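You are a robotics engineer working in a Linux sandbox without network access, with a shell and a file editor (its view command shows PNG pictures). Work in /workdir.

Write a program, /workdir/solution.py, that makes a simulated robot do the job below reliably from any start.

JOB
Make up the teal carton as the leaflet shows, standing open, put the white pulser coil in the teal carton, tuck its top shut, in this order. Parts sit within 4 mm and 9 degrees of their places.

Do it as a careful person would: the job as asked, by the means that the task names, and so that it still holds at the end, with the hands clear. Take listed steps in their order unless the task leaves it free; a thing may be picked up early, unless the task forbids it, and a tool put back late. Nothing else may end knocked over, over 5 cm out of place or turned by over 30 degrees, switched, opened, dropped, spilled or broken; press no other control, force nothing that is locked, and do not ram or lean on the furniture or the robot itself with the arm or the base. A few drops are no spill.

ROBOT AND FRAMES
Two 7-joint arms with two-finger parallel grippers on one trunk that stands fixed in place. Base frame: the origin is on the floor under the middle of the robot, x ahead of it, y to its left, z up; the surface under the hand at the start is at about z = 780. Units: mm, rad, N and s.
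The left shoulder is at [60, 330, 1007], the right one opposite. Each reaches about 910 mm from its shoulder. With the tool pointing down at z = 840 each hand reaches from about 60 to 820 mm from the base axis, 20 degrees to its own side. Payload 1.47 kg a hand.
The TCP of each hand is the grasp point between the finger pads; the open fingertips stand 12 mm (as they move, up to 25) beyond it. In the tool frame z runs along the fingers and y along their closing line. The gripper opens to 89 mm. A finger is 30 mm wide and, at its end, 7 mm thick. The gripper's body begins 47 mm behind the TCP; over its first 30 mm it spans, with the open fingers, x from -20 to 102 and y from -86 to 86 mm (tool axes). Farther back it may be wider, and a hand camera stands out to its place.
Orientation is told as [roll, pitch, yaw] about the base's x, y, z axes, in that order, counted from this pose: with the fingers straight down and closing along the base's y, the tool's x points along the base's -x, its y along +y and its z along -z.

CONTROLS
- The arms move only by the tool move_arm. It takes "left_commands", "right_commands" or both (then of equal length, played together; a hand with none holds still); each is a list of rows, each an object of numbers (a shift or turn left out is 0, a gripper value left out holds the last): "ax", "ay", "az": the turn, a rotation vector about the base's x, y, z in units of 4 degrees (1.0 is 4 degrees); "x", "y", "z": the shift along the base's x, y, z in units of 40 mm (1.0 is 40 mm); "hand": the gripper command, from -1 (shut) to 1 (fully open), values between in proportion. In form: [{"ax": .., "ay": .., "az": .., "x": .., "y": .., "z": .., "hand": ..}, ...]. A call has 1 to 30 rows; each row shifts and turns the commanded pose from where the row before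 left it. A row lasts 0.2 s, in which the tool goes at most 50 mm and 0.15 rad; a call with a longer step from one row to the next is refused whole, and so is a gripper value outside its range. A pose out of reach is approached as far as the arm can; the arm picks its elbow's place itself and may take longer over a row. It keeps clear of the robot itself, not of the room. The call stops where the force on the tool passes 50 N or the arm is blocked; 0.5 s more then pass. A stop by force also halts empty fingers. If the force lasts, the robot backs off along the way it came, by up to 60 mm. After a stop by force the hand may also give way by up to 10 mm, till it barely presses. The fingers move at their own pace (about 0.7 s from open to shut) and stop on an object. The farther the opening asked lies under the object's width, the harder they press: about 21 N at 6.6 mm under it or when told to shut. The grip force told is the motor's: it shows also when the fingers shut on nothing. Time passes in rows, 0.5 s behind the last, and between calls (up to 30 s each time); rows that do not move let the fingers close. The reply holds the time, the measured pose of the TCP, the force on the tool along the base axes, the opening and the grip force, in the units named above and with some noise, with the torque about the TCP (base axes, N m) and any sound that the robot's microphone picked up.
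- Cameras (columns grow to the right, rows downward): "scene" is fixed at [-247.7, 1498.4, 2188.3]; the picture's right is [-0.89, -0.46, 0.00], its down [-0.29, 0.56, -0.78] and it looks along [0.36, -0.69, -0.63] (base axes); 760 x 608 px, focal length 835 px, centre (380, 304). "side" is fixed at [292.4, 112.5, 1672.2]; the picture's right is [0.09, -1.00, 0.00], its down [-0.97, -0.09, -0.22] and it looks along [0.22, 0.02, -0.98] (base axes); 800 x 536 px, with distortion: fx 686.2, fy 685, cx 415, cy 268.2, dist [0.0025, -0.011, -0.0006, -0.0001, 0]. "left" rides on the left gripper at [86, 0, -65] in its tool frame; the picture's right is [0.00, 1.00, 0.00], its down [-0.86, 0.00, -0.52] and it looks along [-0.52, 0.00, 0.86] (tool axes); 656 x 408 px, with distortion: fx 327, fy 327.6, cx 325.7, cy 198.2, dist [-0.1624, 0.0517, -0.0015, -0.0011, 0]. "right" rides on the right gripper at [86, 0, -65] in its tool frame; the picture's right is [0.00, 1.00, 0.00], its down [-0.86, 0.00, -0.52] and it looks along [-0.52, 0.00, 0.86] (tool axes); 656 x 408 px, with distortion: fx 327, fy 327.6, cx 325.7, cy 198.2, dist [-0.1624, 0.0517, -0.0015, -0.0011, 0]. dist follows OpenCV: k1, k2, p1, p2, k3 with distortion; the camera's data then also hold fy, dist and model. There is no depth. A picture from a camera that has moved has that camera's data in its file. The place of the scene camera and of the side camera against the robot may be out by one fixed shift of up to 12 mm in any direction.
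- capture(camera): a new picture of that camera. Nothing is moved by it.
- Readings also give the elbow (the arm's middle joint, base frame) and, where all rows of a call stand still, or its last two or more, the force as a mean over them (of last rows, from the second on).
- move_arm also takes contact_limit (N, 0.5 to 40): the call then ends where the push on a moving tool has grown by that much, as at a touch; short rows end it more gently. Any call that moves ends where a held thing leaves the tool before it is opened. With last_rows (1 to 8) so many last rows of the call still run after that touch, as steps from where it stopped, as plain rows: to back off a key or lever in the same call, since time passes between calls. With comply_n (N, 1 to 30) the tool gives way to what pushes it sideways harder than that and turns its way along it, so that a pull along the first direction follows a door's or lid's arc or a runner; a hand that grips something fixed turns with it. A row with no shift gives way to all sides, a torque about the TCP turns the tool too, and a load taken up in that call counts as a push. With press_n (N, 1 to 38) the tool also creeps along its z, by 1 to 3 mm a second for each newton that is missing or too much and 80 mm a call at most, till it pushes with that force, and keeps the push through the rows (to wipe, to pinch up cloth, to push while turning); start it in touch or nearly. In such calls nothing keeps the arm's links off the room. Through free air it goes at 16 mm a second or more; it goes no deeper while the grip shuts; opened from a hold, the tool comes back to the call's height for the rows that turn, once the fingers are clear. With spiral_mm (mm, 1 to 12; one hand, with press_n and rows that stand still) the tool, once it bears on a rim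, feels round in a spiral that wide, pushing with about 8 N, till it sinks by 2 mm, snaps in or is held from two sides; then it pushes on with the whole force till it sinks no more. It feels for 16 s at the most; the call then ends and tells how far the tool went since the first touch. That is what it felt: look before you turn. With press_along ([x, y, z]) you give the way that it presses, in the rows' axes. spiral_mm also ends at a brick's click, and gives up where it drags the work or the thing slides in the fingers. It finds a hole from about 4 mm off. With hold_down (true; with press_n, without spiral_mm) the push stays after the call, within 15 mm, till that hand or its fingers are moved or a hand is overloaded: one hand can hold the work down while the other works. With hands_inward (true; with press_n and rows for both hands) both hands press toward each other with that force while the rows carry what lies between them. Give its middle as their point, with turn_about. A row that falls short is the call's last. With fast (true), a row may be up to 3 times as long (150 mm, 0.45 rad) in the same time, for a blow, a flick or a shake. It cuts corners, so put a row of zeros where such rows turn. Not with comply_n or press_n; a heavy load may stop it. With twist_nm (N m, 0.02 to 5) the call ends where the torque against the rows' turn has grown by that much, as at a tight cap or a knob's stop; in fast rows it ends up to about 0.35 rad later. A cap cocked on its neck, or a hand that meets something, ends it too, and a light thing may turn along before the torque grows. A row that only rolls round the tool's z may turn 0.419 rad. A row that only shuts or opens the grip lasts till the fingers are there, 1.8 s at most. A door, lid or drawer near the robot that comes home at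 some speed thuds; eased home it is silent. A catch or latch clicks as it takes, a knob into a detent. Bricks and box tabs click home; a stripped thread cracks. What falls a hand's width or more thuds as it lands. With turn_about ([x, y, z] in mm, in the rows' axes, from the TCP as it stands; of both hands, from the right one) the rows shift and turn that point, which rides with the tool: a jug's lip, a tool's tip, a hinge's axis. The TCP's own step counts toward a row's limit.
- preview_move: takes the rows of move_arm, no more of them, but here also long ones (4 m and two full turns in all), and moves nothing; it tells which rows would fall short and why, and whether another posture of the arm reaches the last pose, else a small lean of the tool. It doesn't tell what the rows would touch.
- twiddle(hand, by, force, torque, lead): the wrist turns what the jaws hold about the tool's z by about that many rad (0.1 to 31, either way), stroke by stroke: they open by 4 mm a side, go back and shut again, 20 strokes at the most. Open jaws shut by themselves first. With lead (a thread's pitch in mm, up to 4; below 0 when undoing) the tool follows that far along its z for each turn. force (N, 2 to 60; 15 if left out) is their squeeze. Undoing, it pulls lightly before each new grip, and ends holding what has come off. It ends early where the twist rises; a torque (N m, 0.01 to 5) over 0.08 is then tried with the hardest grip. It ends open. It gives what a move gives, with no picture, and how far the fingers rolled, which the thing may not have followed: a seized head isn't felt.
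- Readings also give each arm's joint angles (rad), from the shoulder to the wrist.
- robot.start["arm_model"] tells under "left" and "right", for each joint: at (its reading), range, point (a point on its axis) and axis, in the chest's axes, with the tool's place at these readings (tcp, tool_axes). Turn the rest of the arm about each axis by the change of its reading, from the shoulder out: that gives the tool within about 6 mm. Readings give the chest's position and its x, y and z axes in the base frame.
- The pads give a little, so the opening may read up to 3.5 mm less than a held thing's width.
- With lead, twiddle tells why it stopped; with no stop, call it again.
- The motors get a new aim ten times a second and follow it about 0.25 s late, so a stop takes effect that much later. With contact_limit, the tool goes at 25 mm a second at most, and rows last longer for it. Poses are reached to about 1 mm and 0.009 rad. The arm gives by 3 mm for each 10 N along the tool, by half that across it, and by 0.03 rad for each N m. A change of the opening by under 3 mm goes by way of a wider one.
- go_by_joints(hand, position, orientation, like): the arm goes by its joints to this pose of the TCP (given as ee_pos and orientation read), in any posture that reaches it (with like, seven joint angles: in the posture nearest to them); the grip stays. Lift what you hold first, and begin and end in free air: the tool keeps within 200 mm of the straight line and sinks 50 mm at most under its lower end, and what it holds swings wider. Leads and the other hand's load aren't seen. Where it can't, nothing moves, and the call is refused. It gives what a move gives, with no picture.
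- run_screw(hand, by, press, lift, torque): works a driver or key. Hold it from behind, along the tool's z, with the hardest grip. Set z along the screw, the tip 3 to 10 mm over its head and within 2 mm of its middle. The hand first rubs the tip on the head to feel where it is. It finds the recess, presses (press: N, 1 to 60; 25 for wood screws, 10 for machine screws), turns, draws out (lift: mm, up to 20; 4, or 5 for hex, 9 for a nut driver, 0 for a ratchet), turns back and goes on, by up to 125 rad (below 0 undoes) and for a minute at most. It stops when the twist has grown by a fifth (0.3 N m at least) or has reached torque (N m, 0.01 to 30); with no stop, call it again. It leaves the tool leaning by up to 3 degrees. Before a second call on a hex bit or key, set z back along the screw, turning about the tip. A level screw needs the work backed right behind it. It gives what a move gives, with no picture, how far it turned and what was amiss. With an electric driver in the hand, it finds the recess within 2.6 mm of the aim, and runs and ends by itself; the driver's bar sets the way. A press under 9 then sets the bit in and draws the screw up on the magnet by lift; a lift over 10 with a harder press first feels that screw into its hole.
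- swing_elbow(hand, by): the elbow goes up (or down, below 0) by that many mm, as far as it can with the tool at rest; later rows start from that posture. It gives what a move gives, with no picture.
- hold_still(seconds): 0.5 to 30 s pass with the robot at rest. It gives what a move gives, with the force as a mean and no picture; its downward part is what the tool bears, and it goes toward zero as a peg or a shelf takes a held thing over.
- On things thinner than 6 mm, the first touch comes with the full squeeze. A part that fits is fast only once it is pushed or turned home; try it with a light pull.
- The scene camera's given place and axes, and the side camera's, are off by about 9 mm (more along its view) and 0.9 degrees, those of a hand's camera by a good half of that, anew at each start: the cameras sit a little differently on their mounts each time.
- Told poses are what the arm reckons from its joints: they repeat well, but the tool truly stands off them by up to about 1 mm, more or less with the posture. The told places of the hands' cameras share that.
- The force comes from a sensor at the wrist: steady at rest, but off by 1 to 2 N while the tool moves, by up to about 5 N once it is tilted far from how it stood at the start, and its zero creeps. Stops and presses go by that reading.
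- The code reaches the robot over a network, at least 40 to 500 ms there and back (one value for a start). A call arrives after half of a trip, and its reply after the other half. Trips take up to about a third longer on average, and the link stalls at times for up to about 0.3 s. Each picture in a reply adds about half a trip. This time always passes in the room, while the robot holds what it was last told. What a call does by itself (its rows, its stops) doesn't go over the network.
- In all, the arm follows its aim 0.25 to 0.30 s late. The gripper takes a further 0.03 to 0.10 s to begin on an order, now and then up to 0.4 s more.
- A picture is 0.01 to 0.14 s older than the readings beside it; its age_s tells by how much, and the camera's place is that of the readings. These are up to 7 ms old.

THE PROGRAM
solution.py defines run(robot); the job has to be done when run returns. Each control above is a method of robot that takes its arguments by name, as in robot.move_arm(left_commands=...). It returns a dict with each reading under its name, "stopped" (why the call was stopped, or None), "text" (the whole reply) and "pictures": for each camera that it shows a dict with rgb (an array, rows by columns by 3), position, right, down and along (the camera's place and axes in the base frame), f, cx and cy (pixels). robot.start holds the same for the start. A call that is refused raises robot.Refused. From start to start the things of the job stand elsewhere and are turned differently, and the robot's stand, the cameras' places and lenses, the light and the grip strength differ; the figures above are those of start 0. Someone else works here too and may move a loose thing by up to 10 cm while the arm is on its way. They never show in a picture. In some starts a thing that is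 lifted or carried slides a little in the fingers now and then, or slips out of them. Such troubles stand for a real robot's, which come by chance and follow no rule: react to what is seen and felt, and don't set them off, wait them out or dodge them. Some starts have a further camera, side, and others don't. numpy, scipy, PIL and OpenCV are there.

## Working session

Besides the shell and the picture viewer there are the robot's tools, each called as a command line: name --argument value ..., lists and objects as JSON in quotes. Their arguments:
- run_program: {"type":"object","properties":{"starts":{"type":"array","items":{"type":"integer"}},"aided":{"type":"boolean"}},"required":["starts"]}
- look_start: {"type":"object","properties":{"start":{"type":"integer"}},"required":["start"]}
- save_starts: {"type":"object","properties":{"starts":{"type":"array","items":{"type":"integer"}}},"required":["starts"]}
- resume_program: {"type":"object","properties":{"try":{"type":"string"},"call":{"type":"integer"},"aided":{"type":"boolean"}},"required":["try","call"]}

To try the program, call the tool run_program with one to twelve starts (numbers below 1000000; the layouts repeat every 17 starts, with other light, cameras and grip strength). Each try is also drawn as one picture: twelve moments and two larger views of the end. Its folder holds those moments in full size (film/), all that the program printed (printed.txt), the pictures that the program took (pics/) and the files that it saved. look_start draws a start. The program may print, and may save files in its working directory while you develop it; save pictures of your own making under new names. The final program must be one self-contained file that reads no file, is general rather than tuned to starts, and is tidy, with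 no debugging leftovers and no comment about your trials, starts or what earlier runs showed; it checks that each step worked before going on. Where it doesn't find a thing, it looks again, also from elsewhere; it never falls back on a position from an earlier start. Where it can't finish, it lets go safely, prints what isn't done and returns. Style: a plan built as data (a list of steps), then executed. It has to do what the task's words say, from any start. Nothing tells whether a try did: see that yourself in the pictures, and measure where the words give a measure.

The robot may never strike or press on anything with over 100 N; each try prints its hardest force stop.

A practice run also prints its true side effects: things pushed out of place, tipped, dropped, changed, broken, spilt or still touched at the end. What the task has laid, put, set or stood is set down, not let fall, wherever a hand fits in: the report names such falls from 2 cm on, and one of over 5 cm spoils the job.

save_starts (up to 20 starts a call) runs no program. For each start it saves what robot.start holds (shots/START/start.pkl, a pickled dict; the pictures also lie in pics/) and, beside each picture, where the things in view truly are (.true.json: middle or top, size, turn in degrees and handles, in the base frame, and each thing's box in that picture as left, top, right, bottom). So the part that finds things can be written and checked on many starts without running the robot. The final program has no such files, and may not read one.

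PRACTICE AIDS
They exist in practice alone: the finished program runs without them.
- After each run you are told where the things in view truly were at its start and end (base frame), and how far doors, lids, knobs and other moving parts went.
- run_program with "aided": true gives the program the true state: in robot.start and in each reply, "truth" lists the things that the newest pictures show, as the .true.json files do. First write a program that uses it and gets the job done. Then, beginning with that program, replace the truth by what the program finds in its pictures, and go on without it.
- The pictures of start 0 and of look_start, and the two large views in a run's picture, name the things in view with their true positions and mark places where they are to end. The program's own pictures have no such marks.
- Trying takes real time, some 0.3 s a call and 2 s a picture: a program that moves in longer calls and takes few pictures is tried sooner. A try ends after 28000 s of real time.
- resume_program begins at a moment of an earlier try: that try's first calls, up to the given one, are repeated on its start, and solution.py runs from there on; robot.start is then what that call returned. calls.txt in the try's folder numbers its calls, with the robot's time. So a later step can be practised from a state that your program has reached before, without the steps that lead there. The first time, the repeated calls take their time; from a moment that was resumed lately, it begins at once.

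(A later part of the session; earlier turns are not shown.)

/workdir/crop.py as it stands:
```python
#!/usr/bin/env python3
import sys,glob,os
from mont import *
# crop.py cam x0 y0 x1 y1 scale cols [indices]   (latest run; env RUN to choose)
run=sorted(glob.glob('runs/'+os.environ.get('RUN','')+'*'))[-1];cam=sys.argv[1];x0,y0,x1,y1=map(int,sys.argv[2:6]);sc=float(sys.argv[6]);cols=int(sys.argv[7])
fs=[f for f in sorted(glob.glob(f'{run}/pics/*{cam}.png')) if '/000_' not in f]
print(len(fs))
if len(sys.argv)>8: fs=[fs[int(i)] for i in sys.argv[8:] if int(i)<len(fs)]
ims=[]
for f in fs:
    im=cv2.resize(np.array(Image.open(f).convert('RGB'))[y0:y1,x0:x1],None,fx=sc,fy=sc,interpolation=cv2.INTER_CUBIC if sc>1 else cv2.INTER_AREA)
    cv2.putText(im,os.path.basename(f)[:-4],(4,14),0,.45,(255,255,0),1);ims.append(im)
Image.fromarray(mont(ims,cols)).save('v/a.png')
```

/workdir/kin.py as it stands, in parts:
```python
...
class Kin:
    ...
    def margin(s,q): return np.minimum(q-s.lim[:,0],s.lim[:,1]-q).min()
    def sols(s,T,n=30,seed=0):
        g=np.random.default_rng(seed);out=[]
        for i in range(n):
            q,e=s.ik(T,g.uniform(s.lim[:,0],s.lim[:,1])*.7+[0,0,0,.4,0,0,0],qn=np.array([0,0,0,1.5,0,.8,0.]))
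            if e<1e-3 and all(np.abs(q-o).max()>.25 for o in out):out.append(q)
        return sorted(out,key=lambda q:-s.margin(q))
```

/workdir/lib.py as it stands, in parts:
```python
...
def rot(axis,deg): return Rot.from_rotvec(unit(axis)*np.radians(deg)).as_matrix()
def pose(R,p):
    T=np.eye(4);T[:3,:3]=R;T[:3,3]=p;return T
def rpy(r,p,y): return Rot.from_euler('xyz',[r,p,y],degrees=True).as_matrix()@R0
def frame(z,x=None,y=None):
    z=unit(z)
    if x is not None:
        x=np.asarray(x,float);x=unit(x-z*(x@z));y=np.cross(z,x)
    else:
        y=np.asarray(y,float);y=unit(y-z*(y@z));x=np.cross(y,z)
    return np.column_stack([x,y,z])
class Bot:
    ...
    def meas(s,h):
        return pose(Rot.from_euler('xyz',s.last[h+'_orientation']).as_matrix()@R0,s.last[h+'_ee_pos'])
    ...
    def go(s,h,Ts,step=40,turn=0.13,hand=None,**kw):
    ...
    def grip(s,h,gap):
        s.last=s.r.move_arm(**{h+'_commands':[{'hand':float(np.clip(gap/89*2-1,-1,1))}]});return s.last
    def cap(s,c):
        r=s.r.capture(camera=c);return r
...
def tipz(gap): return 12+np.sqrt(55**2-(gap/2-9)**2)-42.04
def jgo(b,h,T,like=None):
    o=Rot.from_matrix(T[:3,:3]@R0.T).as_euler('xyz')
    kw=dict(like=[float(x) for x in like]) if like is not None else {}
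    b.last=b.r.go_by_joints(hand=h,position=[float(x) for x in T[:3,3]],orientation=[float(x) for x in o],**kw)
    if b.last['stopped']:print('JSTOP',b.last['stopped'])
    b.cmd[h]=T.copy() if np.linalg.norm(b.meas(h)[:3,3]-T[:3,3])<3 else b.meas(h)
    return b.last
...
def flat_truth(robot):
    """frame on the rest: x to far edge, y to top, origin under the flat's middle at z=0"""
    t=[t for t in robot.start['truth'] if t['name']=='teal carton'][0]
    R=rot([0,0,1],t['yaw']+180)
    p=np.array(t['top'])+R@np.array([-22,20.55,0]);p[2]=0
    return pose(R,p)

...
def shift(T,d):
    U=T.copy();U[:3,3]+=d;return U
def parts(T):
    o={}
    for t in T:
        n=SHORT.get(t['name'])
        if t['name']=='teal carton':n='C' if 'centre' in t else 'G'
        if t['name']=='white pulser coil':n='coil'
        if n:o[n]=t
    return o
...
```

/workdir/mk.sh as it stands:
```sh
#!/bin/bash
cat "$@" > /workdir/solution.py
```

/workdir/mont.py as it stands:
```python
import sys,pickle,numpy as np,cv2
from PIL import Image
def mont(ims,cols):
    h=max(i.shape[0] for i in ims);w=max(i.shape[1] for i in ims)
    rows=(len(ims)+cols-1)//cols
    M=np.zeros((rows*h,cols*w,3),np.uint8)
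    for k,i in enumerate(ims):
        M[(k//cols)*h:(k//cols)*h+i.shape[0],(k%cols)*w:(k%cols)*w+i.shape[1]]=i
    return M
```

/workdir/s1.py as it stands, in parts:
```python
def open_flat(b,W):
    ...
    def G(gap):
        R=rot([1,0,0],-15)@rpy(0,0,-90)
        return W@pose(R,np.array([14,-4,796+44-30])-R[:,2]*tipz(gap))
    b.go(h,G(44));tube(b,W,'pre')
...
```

View /workdir/start0/pics/000_scene.png

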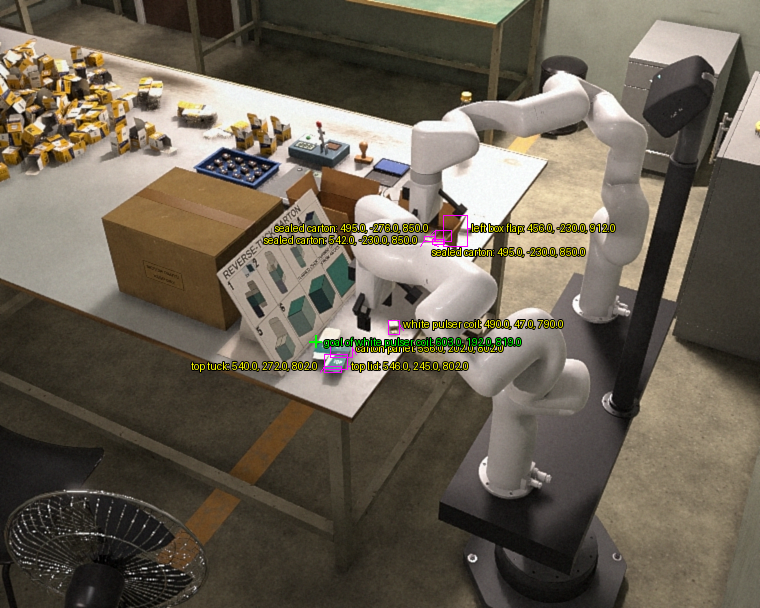

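View /workdir/runs/010_start9/film.png

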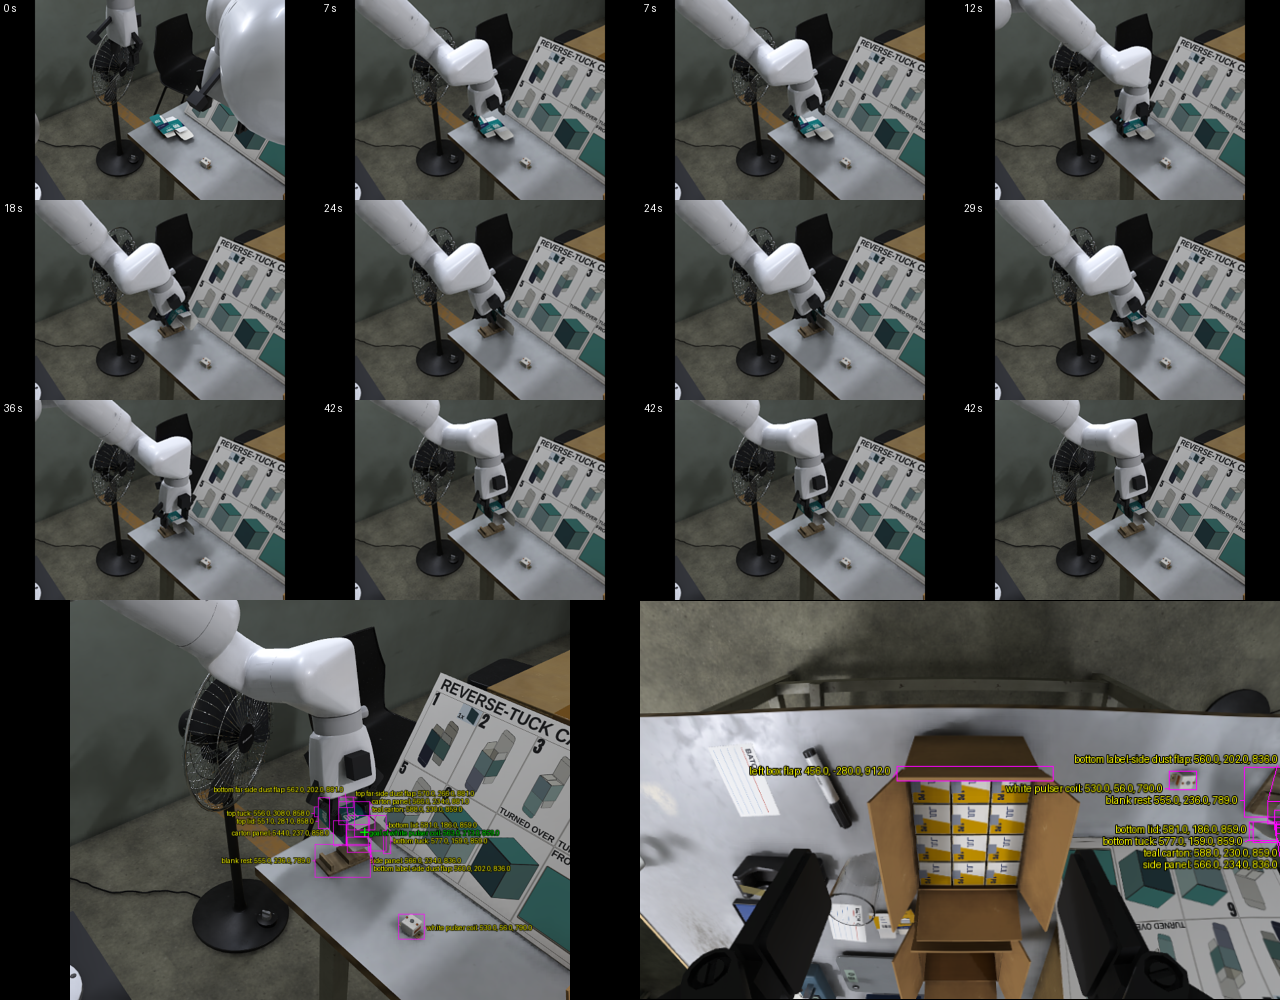

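```bash
cd /workdir; cat runs/010_start9/calls.txt | cut -c1-150; cat runs/010_start9/printed.txt; nproc; free -g
```

```text
1 2.5 s move_arm
2 4.8 s go_by_joints
3 7.0 s move_arm
4 9.7 s move_arm
5 12.5 s move_arm
6 13.7 s move_arm
7 15.5 s move_arm
8 15.7 s capture
9 17.4 s move_arm
10 17.6 s capture
11 23.6 s move_arm
12 23.8 s capture
13 25.6 s hold_still
14 25.9 s capture
15 27.1 s move_arm
16 27.4 s capture
17 29.1 s move_arm
18 29.3 s capture
19 31.2 s move_arm
20 31.4 s capture
21 32.8 s move_arm
22 33.0 s capture
23 35.8 s hold_still
24 36.1 s capture
25 37.7 s move_arm
26 37.9 s capture
27 40.0 s move_arm
28 40.3 s capture
29 42.0 s move_arm
30 42.2 s capture
up S 53.1 corner [2.1, -22.7, 804.0] mid [13.9, -20.8, 833.0] yaw 171.0 gap 79.2 gf 0.3 Fz -0.1
tilt S 53.2 corner [24.3, -22.2, 826.0] mid [23.0, -20.4, 857.0] yaw 171.0 gap 79.2 gf 0.3 Fz -0.5
over S 133.6 corner [34.5, -22.6, 797.0] mid [13.9, -20.8, 820.0] yaw 170.0 gap 36.0 gf 0.0 Fz -0.5
over S 133.6 corner [34.5, -22.6, 797.0] mid [13.9, -20.8, 820.0] yaw 171.0 gap 36.0 gf 0.0 Fz -0.5
48 S 115.3 corner [37.6, -23.1, 797.0] mid [16.9, -20.3, 820.0] yaw 171.0 gap 47.9 gf 0.0 Fz -0.4
58 S 101.2 corner [41.4, -21.5, 797.0] mid [15.8, -19.5, 814.0] yaw -9.0 gap 58.1 gf 0.0 Fz -0.1
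68 S 101.2 corner [41.4, -21.5, 797.0] mid [15.8, -19.5, 814.0] yaw -9.0 gap 68.0 gf 0.1 Fz 0.0
76 S 101.2 corner [41.4, -21.5, 797.0] mid [15.8, -19.5, 814.0] yaw -9.0 gap 75.9 gf 0.2 Fz 0.1
rest S 101.2 corner [41.4, -21.5, 797.0] mid [15.8, -19.5, 814.0] yaw -9.0 gap 75.9 gf 0.2 Fz 0.1
pre S 101.2 corner [41.4, -21.5, 797.0] mid [15.8, -19.5, 814.0] yaw -9.0 gap 75.9 gf 0.1 Fz 0.3
grip S 89.2 corner [35.6, -23.5, 797.0] mid [13.9, -20.8, 819.0] yaw 171.0 gap 45.9 gf 22.1 Fz 0.2
lift S 89.2 corner [35.5, -22.5, 837.0] mid [13.9, -20.8, 859.0] yaw 162.0 gap 45.9 gf 22.1 Fz 0.0
2
               total        used        free      shared  buff/cache   available
Mem:               3           0           3           0           0           3
Swap:              0           0           0
```

```bash
cd /workdir; ls runs/010_start9/pics | tail -5; python3 - <<'E'
from PIL import Image
import numpy as np
a=Image.open('runs/010_start9/pics/'+sorted([f for f in __import__('os').listdir('runs/010_start9/pics') if f.endswith('left.png')])[-1]).convert('RGB')
b=Image.open('shots/9/pics/000_side.png').convert('RGB') if __import__('os').path.exists('shots/9/pics/000_side.png') else a
c=Image.open('shots/1/pics/000_scene.png').convert('RGB').crop((200,150,460,420)).resize((780,810),Image.BICUBIC)
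W=Image.new('RGB',(1436,816));W.paste(a,(0,0));W.paste(Image.open('shots/9/pics/000_left.png').convert('RGB'),(0,408));W.paste(c,(656,0));W.save('v/a.png')
E
```

```text
032_left.png
034_left.json
034_left.png
037_left.json
037_left.png
```

View /workdir/v/a.png

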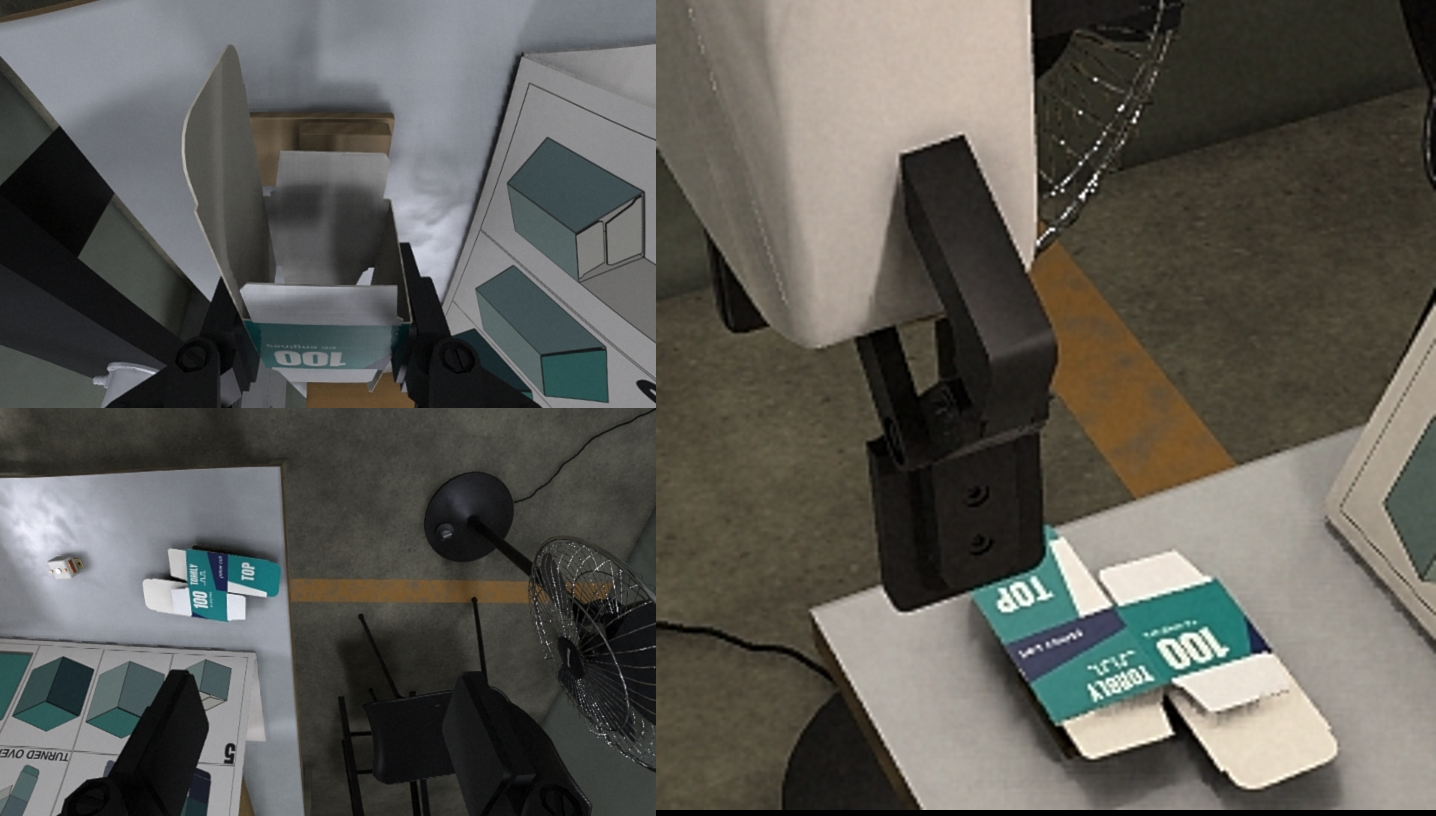

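```bash
cd /workdir; cat > t1.py <<'E'
import pickle,numpy as np,json
from lib import *; from kin import Kin
np.set_printoptions(precision=2,suppress=True,linewidth=150)
for i in range(17):
    s=pickle.load(open(f'shots/{i}/start.pkl','rb'))
    T=[t for c in('scene','left','right') for t in json.load(open(f'shots/{i}/pics/000_{c}.true.json'))['things']]
    p=parts(T)
    print(i,s['chest position'],np.round(s['arm_model']['left']['point'][0]),np.round(s['arm_model']['right']['point'][0]),s['left_ee_pos'],s['right_ee_pos'],'G',p['G']['top'][:2],round(p['G']['yaw']%360-180),'coil',p['coil']['centre'][:2] if 'coil' in p else None,p['coil']['yaw'] if 'coil' in p else None,'side' in s['pictures'])
print(np.array(s['arm_model']['left']['range']).T)
E
python3 t1.py
```

```text
0 [-0.0, 0.1, 1007.1] [ 60. 330.   0.] [  60. -330.    0.] [414.5, 284.6, 1036.3] [459.4, -55.1, 1037.1] G [603.0, 192.0] 13 coil [490.0, 47.0] -53.0 True
1 [0.2, 0.1, 1006.8] [ 60. 330.   0.] [  60. -330.    0.] [363.8, 146.5, 1092.2] [368.5, -134.0, 1127.9] G [547.0, 56.0] 0 coil [534.0, -44.0] 138.0 True
2 [-0.0, 0.2, 1007.0] [ 60. 330.   0.] [  60. -330.    0.] [398.3, 236.3, 1037.2] [379.1, -99.4, 1092.2] G [524.0, 102.0] -22 coil [539.0, -125.0] 17.0 True
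3 [0.0, 0.1, 1007.1] [ 60. 330.   0.] [  60. -330.    0.] [355.2, 164.6, 1105.0] [381.2, -89.3, 1135.6] G [588.0, 74.0] 27 coil [549.0, -71.0] -19.0 True
4 [-0.1, -0.0, 1006.8] [ 60. 330.   0.] [  60. -330.    0.] [407.3, 430.4, 1030.7] [386.0, -66.6, 1124.6] G [558.0, 196.0] -5 coil [533.0, 124.0] 102.0 True
5 [-0.1, 0.0, 1007.0] [ 60. 330.   0.] [  60. -330.    0.] [369.6, 278.2, 1089.0] [450.7, -105.2, 1053.0] G [547.0, 83.0] 2 coil [491.0, 32.0] 44.0 True
6 [0.1, 0.0, 1006.9] [ 60. 330.   0.] [  60. -330.    0.] [428.1, 345.4, 1113.1] [461.0, -40.4, 1129.3] G [516.0, 143.0] -30 coil [583.0, 18.0] 40.0 True
7 [-0.1, 0.1, 1007.0] [ 60. 330.   0.] [  60. -330.    0.] [412.6, 209.5, 1085.7] [370.8, -125.9, 1089.6] G [508.0, 138.0] 67 coil [592.0, -78.0] 136.0 True
8 [0.0, 0.2, 1006.9] [ 60. 330.   0.] [  60. -330.    0.] [444.2, 129.0, 1032.9] [438.8, -253.9, 1043.9] G [558.0, -6.0] -24 coil [598.0, -93.0] -67.0 True
9 [-0.0, -0.1, 1007.1] [ 60. 330.   0.] [  60. -330.    0.] [472.7, 366.5, 1043.2] [462.2, -17.1, 1054.3] G [571.0, 212.0] -9 coil [530.0, 56.0] 94.0 True
10 [0.2, -0.0, 1007.0] [ 60. 330.   0.] [  60. -330.    0.] [386.0, 254.3, 1108.8] [462.4, -22.7, 1127.4] G [554.0, 163.0] -10 coil [540.0, 52.0] 23.0 True
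11 [0.1, 0.1, 1006.9] [ 60. 330.   0.] [  60. -330.    0.] [450.2, 456.5, 1027.0] [500.0, -24.5, 1060.7] G [545.0, 194.0] -32 coil [555.0, 56.0] -36.0 True
12 [-0.2, 0.0, 1007.1] [ 60. 330.   0.] [  60. -330.    0.] [391.5, 245.9, 1072.2] [438.8, -146.8, 1055.1] G [577.0, 66.0] 24 coil [489.0, -49.0] 49.0 True
13 [0.1, -0.2, 1007.0] [ 60. 330.   0.] [  60. -330.    0.] [388.9, 251.0, 1058.7] [509.9, -98.0, 1042.8] G [557.0, 170.0] -29 coil [581.0, 37.0] -74.0 True
14 [-0.1, -0.1, 1007.1] [ 60. 330.   0.] [  60. -330.    0.] [415.4, 204.0, 1074.2] [375.2, -110.7, 1097.9] G [600.0, 33.0] 14 coil [573.0, -77.0] 130.0 True
15 [-0.1, -0.1, 1007.0] [ 60. 330.   0.] [  60. -330.    0.] [415.0, 204.6, 1064.7] [421.7, -191.6, 1065.8] G [548.0, 51.0] -9 coil [536.0, -62.0] -153.0 True
16 [0.1, 0.2, 1007.0] [ 60. 330.   0.] [  60. -330.    0.] [421.0, 192.4, 1056.7] [372.4, -121.3, 1070.6] G [557.0, 48.0] 12 coil [517.0, -164.0] -111.0 True
[[-3.05 -2.02 -3.05 -0.05 -3.05 -1.66 -3.05]
 [ 3.05  2.06  3.05  3.16  3.05  3.11  3.05]]
```

```bash
cd /workdir; cat > t2.py <<'E'
import pickle,numpy as np,json
from lib import *; from kin import Kin
np.set_printoptions(precision=2,suppress=True,linewidth=150)
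s=pickle.load(open('shots/9/start.pkl','rb'))
KL,KR=Kin(s,'left'),Kin(s,'right')
def follow(K,q,Ts,names=None):
    T0=K.fk(q)[0];q=np.array(q,float)
    for j,T in enumerate(Ts):
        w=Rot.from_matrix(T[:3,:3]@T0[:3,:3].T).as_rotvec();d=T[:3,3]-T0[:3,3];n=int(max(np.linalg.norm(w)/.1,np.linalg.norm(d)/30))+1;m=9;E=0
        for i in range(1,n+1):
            q,e=K.ik(pose(Rot.from_rotvec(w*i/n).as_matrix()@T0[:3,:3],T0[:3,3]+d*i/n),q);m=min(m,K.margin(q));E=max(E,e)
        P=K.fk(q)[1]
        print(names[j] if names else j,q,'m%.2f e%.3f'%(m,E),'elb',P[3].round(),'wr',P[5].round());T0=T
    return q
# tool in carton frame K=(a,w,u)
Rk=rot([1,0,0],-15)@rpy(0,0,-90);HK=pose(Rk,np.array([0,-4,-9])-Rk[:,2]*tipz(46))
if __name__=='__main__':
  for tilt,c,yaw in((40,(470,30,1020),0),(30,(470,60,1020),15),(0,(470,60,1020),0)):
    print('--- tilt',tilt,c,yaw)
    Kb=pose(rot([0,0,1],yaw)@rot([1,0,0],-(90-tilt)),c)
    q0=KL.ik(pose(np.eye(3),[560,200,900])@HK,[0.6,0.37,-0.11,1.98,0.06,0.8,2.03])[0]
    Kt=pose(rot([0,0,1],yaw)@np.column_stack([[-1,0,0],[0,0,1],[0,1,0]]),(500,40,900))
    Hm=Kb@HK;Hm=pose(Hm[:3,:3],(500,60,1000))
    for sg in(1,-1):
        H1=Hm@pose(rot([0,0,1],sg*90),[0,0,0])
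        follow(KL,q0,[Kb@HK,H1,Kt@HK,shift(Kt@HK,[0,0,-97])],['station','mid%d'%sg,'top','stand'])
    E=Kb@pose(np.column_stack([[-1,0,0],[0,0,-1],[0,-1,0]]),[0,-22,0])
    dust=E@pose(frame([0,0,-1],x=[1,0,0]),[0,0,35]);V=E@pose(frame([-.5,0,-.866],x=[0,1,0]),[25,0,35]);V2=E@pose(frame([-.87,0,-.5],x=[0,1,0]),[-20,0,45]);side=E@pose(frame([0,-1,0],x=[0,0,1]),[-22,20,60])
    for n,T in(('dust',dust),('V',V),('V2',V2),('side',side)):
        print(n,[x for x in KR.sols(T,12)][:2])
E
python3 t2.py
```

```text
--- tilt 40 (470, 30, 1020) 0
station [ 0.29 -0.08 -0.05  2.27  1.32  1.14  1.05] m0.89 e0.000 elb [  90.  324. 1303.] wr [ 404.  249. 1166.]
mid1 [ 0.26  0.05 -0.09  2.2   1.32  1.18 -0.59] m0.89 e0.000 elb [ 126.  317. 1297.] wr [ 437.  266. 1143.]
top [ 0.21  0.33 -0.08  2.22  1.55  1.3  -2.53] m0.53 e0.000 elb [ 203.  304. 1267.] wr [ 456.  276. 1026.]
stand [ 0.19  0.59 -0.06  2.15  1.61  1.31 -2.72] m0.33 e0.000 elb [ 264.  293. 1221.] wr [469. 274. 936.]
station [ 0.29 -0.08 -0.05  2.27  1.32  1.14  1.05] m0.89 e0.000 elb [  90.  324. 1303.] wr [ 404.  249. 1166.]
mid-1 [ 0.25  0.05 -0.08  2.2   1.32  1.18  2.55] m0.50 e0.000 elb [ 126.  318. 1297.] wr [ 437.  266. 1143.]
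top [ 0.44  0.35 -0.33  2.22  1.59  1.37  3.05] m0.00 e0.677 elb [ 200.  282. 1266.] wr [ 456.  276. 1026.]
stand [0.09 0.59 0.05 2.15 1.58 1.25 3.05] m0.00 e0.626 elb [ 266.  308. 1221.] wr [469. 274. 936.]
dust [array([-0.99,  1.01,  1.87,  2.06, -0.61,  0.91, -2.11]), array([ 2.09, -0.87, -1.29,  2.08, -0.42,  0.84, -2.24])]
V [array([ 2.15, -0.48, -1.08,  2.06,  2.2 , -0.6 ,  0.16]), array([ 0.17, -0.42,  0.53,  2.46,  0.98,  0.32,  1.69])]
V2 [array([-0.65, -0.78,  1.37,  2.29,  2.12,  0.08,  1.02]), array([ 0.2 , -0.28,  0.38,  2.32, -2.03,  0.18, -1.73])]
side [array([ 2.56, -1.61, -1.92,  1.75, -2.  , -1.1 ,  0.41]), array([-0.3 ,  0.55,  0.48,  2.2 ,  1.86,  1.94, -2.7 ])]
--- tilt 30 (470, 60, 1020) 15
station [ 0.3  -0.22 -0.11  2.51  1.66  1.04  0.88] m0.65 e0.000 elb [  50.  339. 1304.] wr [ 352.  275. 1136.]
mid1 [ 0.3  -0.05 -0.1   2.4   1.71  1.06 -0.76] m0.66 e0.000 elb [  98.  323. 1302.] wr [ 389.  263. 1115.]
top [ 0.31  0.2  -0.1   2.41  1.86  1.13 -2.61] m0.45 e0.000 elb [ 165.  302. 1284.] wr [ 402.  257. 1029.]
stand [ 0.29  0.49 -0.1   2.34  1.95  1.22 -2.82] m0.23 e0.000 elb [ 238.  282. 1240.] wr [417. 259. 939.]
station [ 0.3  -0.22 -0.11  2.51  1.66  1.04  0.88] m0.65 e0.000 elb [  50.  339. 1304.] wr [ 352.  275. 1136.]
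mid-1 [ 0.32 -0.05 -0.12  2.4   1.71  1.06  2.38] m0.66 e0.000 elb [  98.  324. 1302.] wr [ 389.  263. 1115.]
top [-1.04  0.75  1.38  2.39  1.57  0.46  3.05] m0.00 e0.484 elb [ 210.  483. 1214.] wr [ 409.  258. 1033.]
stand [-0.88  1.04  1.14  2.3   1.57  0.39  3.05] m0.00 e0.409 elb [ 265.  502. 1137.] wr [429. 261. 941.]
dust [array([-0.69,  0.72,  1.63,  1.73, -0.31,  1.14, -2.48]), array([ 2.49, -0.93, -1.39,  1.71, -0.57,  1.23, -2.32])]
V [array([ 0.18, -0.29,  0.5 ,  2.28,  0.7 ,  0.49,  1.64]), array([-0.5 ,  0.71,  1.81,  1.77,  2.13, -0.92, -0.21])]
V2 [array([-0.67, -0.59,  1.39,  2.2 ,  1.98,  0.13,  0.75]), array([ 0.23, -0.13,  0.35,  2.15, -2.11,  0.02, -1.96])]
side [array([-0.36,  0.66,  0.67,  1.92,  1.61,  1.71, -2.44]), array([-0.84,  1.87,  1.66,  2.02,  0.33,  0.71, -1.88])]
--- tilt 0 (470, 60, 1020) 0
station [ 0.05  0.28 -0.04  2.33  1.71  1.81  0.54] m0.82 e0.000 elb [ 192.  326. 1274.] wr [ 431.  329. 1017.]
mid1 [ 0.09  0.4  -0.06  2.22  1.75  1.8  -1.03] m0.83 e0.000 elb [ 222.  318. 1257.] wr [461. 315. 999.]
top [ 0.25  0.33 -0.13  2.22  1.56  1.31 -2.53] m0.53 e0.000 elb [ 202.  300. 1267.] wr [ 456.  276. 1026.]
stand [ 0.24  0.6  -0.11  2.15  1.62  1.33 -2.72] m0.33 e0.000 elb [ 263.  286. 1220.] wr [469. 274. 936.]
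station [ 0.05  0.28 -0.04  2.33  1.71  1.81  0.54] m0.82 e0.000 elb [ 192.  326. 1274.] wr [ 431.  329. 1017.]
mid-1 [0.04 0.4  0.   2.22 1.74 1.78 2.11] m0.83 e0.000 elb [ 222.  324. 1257.] wr [461. 315. 999.]
top [0.13 0.33 0.   2.22 1.53 1.28 3.05] m0.00 e0.677 elb [ 203.  311. 1267.] wr [ 456.  276. 1026.]
stand [0.09 0.59 0.05 2.15 1.58 1.25 3.05] m0.00 e0.626 elb [ 266.  309. 1221.] wr [469. 274. 936.]
dust [array([ 0.32,  0.37,  0.58,  1.31, -0.2 ,  1.52, -2.26])]
V [array([-0.83, -0.82,  1.33,  1.88,  0.59,  1.04,  1.99]), array([ 0.43, -0.02,  0.5 ,  1.89, -0.49,  1.  ,  2.71])]
V2 [array([-0.82, -1.16,  1.38,  2.11,  0.79,  0.5 ,  1.96]), array([ 2.32,  1.17, -1.77,  2.11,  0.79,  0.51,  1.96])]
side [array([ 0.12,  0.07,  0.2 ,  2.15,  1.76,  1.31, -2.25]), array([ 2.24, -1.52, -1.42,  2.27, -0.29,  0.21, -1.14])]
```

```bash
cd /workdir
cat > s2.py <<'E'
np.set_printoptions(precision=1,suppress=True,linewidth=150)
KP={'BL':(22,-22.5,0),'TL':(-22,22.5,0),'BD1':(0,-21.55,22),'BD2':(0,-21.55,-22),'TD1':(0,21.55,22),'TD2':(0,21.55,-22)}
def kfit(p):
    n=[k for k in KP if k in p];A=np.array([KP[k] for k in n],float);B=np.array([p[k]['pivot'] for k in n],float)
    A2=list(A-A.mean(0));B2=list(B-B.mean(0))
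    for k in n:
        ax=np.array(p[k]['axis']);m=np.array([0,0,1.]) if k[1]=='L' else np.array([1.,0,0])
        R=Rot.align_vectors(B-B.mean(0),A-A.mean(0))[0].as_matrix()
        A2.append(m*60);B2.append(ax*60*np.sign(ax@R@m))
    R=Rot.align_vectors(B2,A2)[0].as_matrix()
    return pose(R,B.mean(0)-R@A.mean(0))
EB=pose(np.column_stack([[-1,0,0],[0,0,-1],[0,-1,0]]),[0,-22,0])
ET=pose(np.column_stack([[1,0,0],[0,0,-1],[0,1,0]]),[0,22,0])
def truth(b,cams=('right',)):
    for c in cams:r=b.cap(c)
    return parts(r['truth'])
def st(b,tag,end='B',cam='right'):
    p=truth(b,(cam,));L=b.last
    snd=[l for l in L['text'].split('\n') if 'lick' in l or 'sound' in l or 'hear' in l]
    print(tag,' '.join(f"{k}={p[end+k]['now']}" for k in('D1','D2','L','T') if end+k in p),'S',p['S']['now'] if 'S' in p else '','F',np.array(L['right_contact_force']),'g',L['right_finger_gap'],snd or '')
    return p
def tip(E,R,p,gap,side=0):
    """tool pose with fingertip (middle, or inner edge of the finger on side +-y of the tool) at p in E"""
    return E@pose(R,np.asarray(p,float)-R[:,2]*tipz(gap)-R[:,1]*side*gap/2)
def station(b):
    K=kfit(truth(b,('left',)));HK=np.linalg.inv(K)@b.meas('left')
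    Ks=pose(rot([1,0,0],-90),(470,60,1000))
    b.go('left',[shift(b.cmd['left'],[0,0,80]),Ks@HK])
    E=Ks@EB
    jgo(b,'right',tip(E,frame([0,0,-1],x=[0,1,0]),[10,30,130],88),[0.85,0.2,0,1.6,0,1.3,2.3])
    p=truth(b,('left','right'));K=kfit(p);I=np.linalg.inv(K)
    for k in p:
        if 'pivot' in p[k]:print(k,(I@np.r_[p[k]['pivot'],1])[:3],(I@np.r_[p[k]['centre'],1])[:3],p[k]['now'])
    print(K,b.last['left_joint angles'],b.last['right_joint angles'])
E
sed -i 's/np.array(\[14,-4,796+44-30\])/np.array([14,4,796+44-26])/' s1.py
python3 - <<'E'
import re
s=open('/workdir/s1.py').read()
s=re.sub(r";tube\(b,W,('up'|'tilt'|'over'|g|'rest'|'pre'|'grip')\)","",s)
open('/workdir/s1.py','w').write(s)
E
cat > exp.py <<'E'
def run(robot):
    b=Bot(robot);W=flat_truth(robot)
    open_flat(b,W);station(b)
E
./mk.sh lib.py s1.py s2.py exp.py
```

```text
(no output)
```

run_program --starts '[9]' --aided true

```text
start 9: the program ran to its end; ended at 53 s after 24 calls; force stops 0; side effects: teal carton is still touched; teal carton  back is still touched; picture: runs/011_start9/film.png
truly, at the start (base frame, mm): white pulser coil middle [530.0, 56.0, 790.0], turned 94.0 degrees; teal carton top [571.0, 212.0, 819.0], turned 171.0 degrees; back box flap middle [565.0, -194.0, 915.0], turned to -18.0 degrees (shut 90.0, open -18.0); top tuck middle [542.0, 311.0, 802.0], turned to 0.0 degrees (shut 90.0, open 0.0); top lid middle [538.0, 283.0, 802.0], turned to 0.0 degrees (shut 90.0, open 0.0); carton panel middle [531.0, 239.0, 802.0], turned to 6.0 degrees (shut 0.0, open 90.0); side panel middle [531.0, 239.0, 799.0], turned to 6.0 degrees (shut 0.0, open 90.0); top far-side dust flap middle [578.0, 265.0, 800.0], turned to 0.0 degrees (shut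 90.0, open 0.0); carton panel middle [574.0, 233.0, 800.0], turned to 6.0 degrees (shut 0.0, open 90.0); bottom label-side dust flap middle [524.0, 208.0, 799.0], turned to -0.0 degrees (shut 90.0, open 0.0); left box flap middle [456.0, -280.0, 912.0], turned to -18.0 degrees (shut 90.0, open -18.0); sealed carton middle [495.0, -233.0, 850.0], turned 0.0 degrees; blank rest middle [555.0, 236.0, 789.0], turned -99.0 degrees; sealed carton middle [542.0, -233.0, 850.0], turned 0.0 degrees; bottom far-side dust flap middle [570.0, 200.0, 799.0], turned to 0.0 degrees (shut 90.0, open 0.0); bottom lid middle [567.0, 189.0, 796.0], turned to -0.0 degrees (shut 90.0, open 0.0)
truly, at the end (base frame, mm): teal carton middle [492.0, 59.0, 1000.0], turned -91.0 degrees; white pulser coil middle [530.0, 56.0, 790.0], turned 94.0 degrees; teal carton top [469.0, 60.0, 1020.0], turned -91.0 degrees; carton panel middle [470.0, 82.0, 1000.0], turned to 88.6 degrees (shut 0.0, open 90.0); top far-side dust flap middle [468.0, 82.0, 967.0], turned to 0.0 degrees (shut 90.0, open 0.0); carton panel middle [447.0, 59.0, 1000.0], turned to 88.5 degrees (shut 0.0, open 90.0); side panel middle [469.0, 37.0, 999.0], turned to 88.6 degrees (shut 0.0, open 90.0); bottom far-side dust flap middle [471.0, 81.0, 1032.0], turned to 0.0 degrees (shut 90.0, open 0.0); top lid middle [447.0, 59.0, 955.0], turned to 0.1 degrees (shut 90.0, open 0.0); top label-side dust flap middle [470.0, 37.0, 967.0], turned to -0.0 degrees (shut 90.0, open 0.0); bottom label-side dust flap middle [468.0, 37.0, 1032.0], turned to -0.0 degrees (shut 90.0, open 0.0); bottom lid middle [492.0, 59.0, 1044.0], turned to -0.4 degrees (shut 90.0, open 0.0); top tuck middle [447.0, 59.0, 928.0], turned to 0.0 degrees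 (shut 90.0, open 0.0); bottom tuck middle [492.0, 59.0, 1072.0], turned to -0.0 degrees (shut 90.0, open 0.0); blank rest middle [555.0, 236.0, 789.0], turned -99.0 degrees; carton leaflet middle [744.0, 62.0, 913.0], turned -92.0 degrees
truly, parts that move: back box flap turns from 90 (shut) to -18 (open) degrees: -18 at the start, -18 to -18 on the way, -18 at the end; top tuck turns from 90 (shut) to 0 (open) degrees: 0 at the start, 0 to 0 on the way, 0 at the end; top lid turns from 90 (shut) to 0 (open) degrees: 0 at the start, 0 to 0.3 on the way, 0.1 at the end; carton panel turns from 0 (shut) to 90 (open) degrees: 6 at the start, 6 to 6 on the way, 6 at the end; side panel turns from 0 (shut) to 90 (open) degrees: 6 at the start, 5.9 to 133.5 on the way, 88.6 at the end; top far-side dust flap turns from 90 (shut) to 0 (open) degrees: 0 at the start, 0 to 0 on the way, 0 at the end; carton panel turns from 0 (shut) to 90 (open) degrees: 6 at the start, 6 to 6 on the way, 6 at the end; bottom label-side dust flap turns from 90 (shut) to 0 (open) degrees: -0 at the start, -0 to -0 on the way, -0 at the end
lift S 88.8 corner [35.8, -24.4, 837.0] mid [14.1, -21.8, 860.0] yaw 169.0 gap 45.9 gf 22.4 Fz 0.0
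P [-22.4 -22.5 -22. ] [-22.3  -0.5   0. ] 88.5
TD1 [ 0.7 21.5 22. ] [-1.3 32.5 23. ] 0.0
S [ 21.6 -22.5 -22. ] [ -0.4  -0.5 -22. ] 88.6
BD1 [  0.7 -21.5  22. ] [  1.7 -32.5  22. ] 0.0
TL [-22.3  22.5   0. ] [-22.3  44.5   0. ] 0.1
TD2 [ -0.4  21.5 -22. ] [  0.6  32.5 -22. ] -0.0
BD2 [ -0.4 -21.5 -22. ] [ -1.4 -32.5 -22. ] -0.0
BL [ 21.7 -22.5  -0. ] [ 22.7 -44.5  -0. ] -0.4
TT [-22.3  65.5   0. ] [-22.3  71.5   0. ] 0.0
BT [ 22.7 -65.5  -0. ] [ 22.7 -72.5  -0. ] -0.0
[[  1.   -0.   -0.  469.3]
 [  0.    0.    1.   59. ]
 [ -0.   -1.    0.  999.5]
 [  0.    0.    0.    1. ]] [-0.155, 0.36, 0.155, 2.325, 1.66, 1.754, 0.489] [0.805, 0.321, -0.101, 1.056, 0.033, 1.768, 2.286]
```

```bash
cd /workdir; ./crop.py right 0 0 656 408 1.5 1; tail -3 runs/011*/calls.txt
```

```text
1
22 51.8 s go_by_joints
23 52.0 s capture
24 52.4 s capture
```

View /workdir/v/a.png

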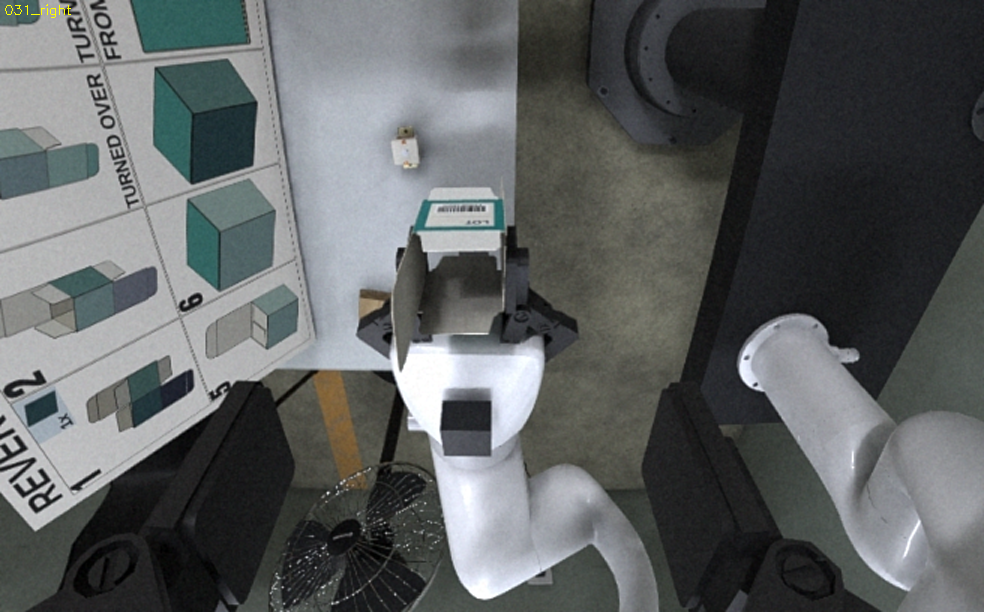

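```bash
cd /workdir; cat > exp.py <<'E'
def run(robot):
    b=Bot(robot);h='right'
    K=kfit(truth(b));E=K@EB
    Rd=frame([0,0,-1],x=[-1,0,0])
    b.go(h,tip(E,Rd,[4,0,80],58),hand=58/44.5-1)
    b.go(h,tip(E,Rd,[4,0,9],58),step=15);st(b,'down')
    b.go(h,tip(E,Rd,[4,0,9],30),hand=30/44.5-1);b.grip(h,8);st(b,'sq')
    b.go(h,tip(E,Rd,[4,0,2],8),step=5);st(b,'2')
    b.grip(h,0)
    for z in(-5,-8,-10):
        b.go(h,tip(E,Rd,[4,0,z],0),step=5);st(b,z)
        b.go(h,tip(E,Rd,[4,0,20],0),step=10);st(b,'up')
    b.r.hold_still(seconds=10);st(b,'10s')
E
./mk.sh lib.py s1.py s2.py exp.py
```

```text
(no output)
```

resume_program --try "runs/011_start9" --call 22 --aided true

```text
start 9: the program ran to its end; ended at 86 s after 24 calls; force stops 0; side effects: teal carton is still touched; teal carton  back is still touched; picture: runs/012_start9/film.png
truly, at the start (base frame, mm): white pulser coil middle [530.0, 56.0, 790.0], turned 94.0 degrees; teal carton top [571.0, 212.0, 819.0], turned 171.0 degrees; back box flap middle [565.0, -194.0, 915.0], turned to -18.0 degrees (shut 90.0, open -18.0); top tuck middle [542.0, 311.0, 802.0], turned to 0.0 degrees (shut 90.0, open 0.0); top lid middle [538.0, 283.0, 802.0], turned to 0.0 degrees (shut 90.0, open 0.0); carton panel middle [531.0, 239.0, 802.0], turned to 6.0 degrees (shut 0.0, open 90.0); side panel middle [531.0, 239.0, 799.0], turned to 6.0 degrees (shut 0.0, open 90.0); top far-side dust flap middle [578.0, 265.0, 800.0], turned to 0.0 degrees (shut 90.0, open 0.0); carton panel middle [574.0, 233.0, 800.0], turned to 6.0 degrees (shut 0.0, open 90.0); bottom label-side dust flap middle [524.0, 208.0, 799.0], turned to -0.0 degrees (shut 90.0, open 0.0); left box flap middle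 [456.0, -280.0, 912.0], turned to -18.0 degrees (shut 90.0, open -18.0); sealed carton middle [495.0, -233.0, 850.0], turned 0.0 degrees; blank rest middle [555.0, 236.0, 789.0], turned -99.0 degrees; sealed carton middle [542.0, -233.0, 850.0], turned 0.0 degrees; bottom far-side dust flap middle [570.0, 200.0, 799.0], turned to 0.0 degrees (shut 90.0, open 0.0); bottom lid middle [567.0, 189.0, 796.0], turned to -0.0 degrees (shut 90.0, open 0.0)
truly, at the end (base frame, mm): teal carton middle [492.0, 59.0, 999.0], turned -90.0 degrees; white pulser coil middle [530.0, 56.0, 790.0], turned 94.0 degrees; teal carton top [469.0, 60.0, 1020.0], turned -90.0 degrees; carton panel middle [470.0, 82.0, 1000.0], turned to 88.8 degrees (shut 0.0, open 90.0); top far-side dust flap middle [468.0, 82.0, 967.0], turned to 0.0 degrees (shut 90.0, open 0.0); bottom tuck middle [493.0, 59.0, 1071.0], turned to -0.0 degrees (shut 90.0, open 0.0); carton panel middle [447.0, 59.0, 1000.0], turned to 88.8 degrees (shut 0.0, open 90.0); bottom lid middle [492.0, 59.0, 1044.0], turned to -0.4 degrees (shut 90.0, open 0.0); bottom far-side dust flap middle [471.0, 72.0, 1027.0], turned to 56.9 degrees (shut 90.0, open 0.0); side panel middle [469.0, 37.0, 999.0], turned to 88.8 degrees (shut 0.0, open 90.0); bottom label-side dust flap middle [468.0, 48.0, 1020.0], turned to 100.0 degrees (shut 90.0, open 0.0); top lid middle [447.0, 59.0, 955.0], turned to 0.1 degrees (shut 90.0, open 0.0); top label-side dust flap middle [470.0, 37.0, 967.0], turned to -0.0 degrees (shut 90.0, open 0.0); top tuck middle [447.0, 59.0, 928.0], turned to 0.0 degrees (shut 90.0, open 0.0); blank rest middle [555.0, 236.0, 789.0], turned -99.0 degrees; carton leaflet middle [744.0, 62.0, 913.0], turned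 -92.0 degrees
truly, parts that move: back box flap turns from 90 (shut) to -18 (open) degrees: -18 at the start, -18 to -18 on the way, -18 at the end; top tuck turns from 90 (shut) to 0 (open) degrees: 0 at the start, 0 to 0 on the way, 0 at the end; top lid turns from 90 (shut) to 0 (open) degrees: 0 at the start, 0 to 0.3 on the way, 0.1 at the end; carton panel turns from 0 (shut) to 90 (open) degrees: 6 at the start, 6 to 6 on the way, 6 at the end; side panel turns from 0 (shut) to 90 (open) degrees: 6 at the start, 5.9 to 133.5 on the way, 88.8 at the end; top far-side dust flap turns from 90 (shut) to 0 (open) degrees: 0 at the start, 0 to 0 on the way, 0 at the end; carton panel turns from 0 (shut) to 90 (open) degrees: 6 at the start, 6 to 6 on the way, 6 at the end; bottom label-side dust flap turns from 90 (shut) to 0 (open) degrees: -0 at the start, -0 to 100 on the way, 100 at the end
down D1=0.0 D2=-0.0 L=-0.4 T=-0.0 S 88.6 F [ 0.1 -0.1  0.2] g 58.1 
sq D1=64.1 D2=62.6 L=-0.4 T=-0.0 S 88.7 F [0.  0.1 0. ] g 7.9 
2 D1=84.4 D2=84.3 L=-0.4 T=-0.0 S 88.7 F [ 0.1 -0.1  0.1] g 7.9 
-5 D1=100.0 D2=100.0 L=-0.4 T=-0.0 S 88.7 F [-0.1  0.1  2.2] g 0.0 ['heard: thud, thud']
up D1=52.3 D2=100.0 L=-0.4 T=-0.0 S 88.7 F [0.1 0.1 0. ] g 0.0 ['heard: thud']
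-8 D1=100.0 D2=100.0 L=-0.4 T=-0.0 S 88.7 F [-0.4 -0.1  5. ] g 0.0 ['heard: thud']
up D1=55.4 D2=100.0 L=-0.4 T=-0.0 S 88.7 F [0.1 0.  0. ] g 0.0 ['heard: thud']
off right 4.6 []
-10 D1=100.0 D2=100.0 L=-0.4 T=-0.0 S 88.8 F [-0.9 -0.6  6.6] g 0.0 ['heard: thud']
off right 5.1 []
up D1=57.5 D2=100.0 L=-0.4 T=-0.0 S 88.8 F [0.1 0.  0. ] g 0.0 ['heard: thud']
10s D1=56.9 D2=100.0 L=-0.4 T=-0.0 S 88.8 F [0.1 0.  0. ] g 0.0 ['heard: thud']
```

```bash
cd /workdir; ./crop.py right 200 100 460 408 1.6 3 1 2 3 4 5 -1
```

```text
11
```

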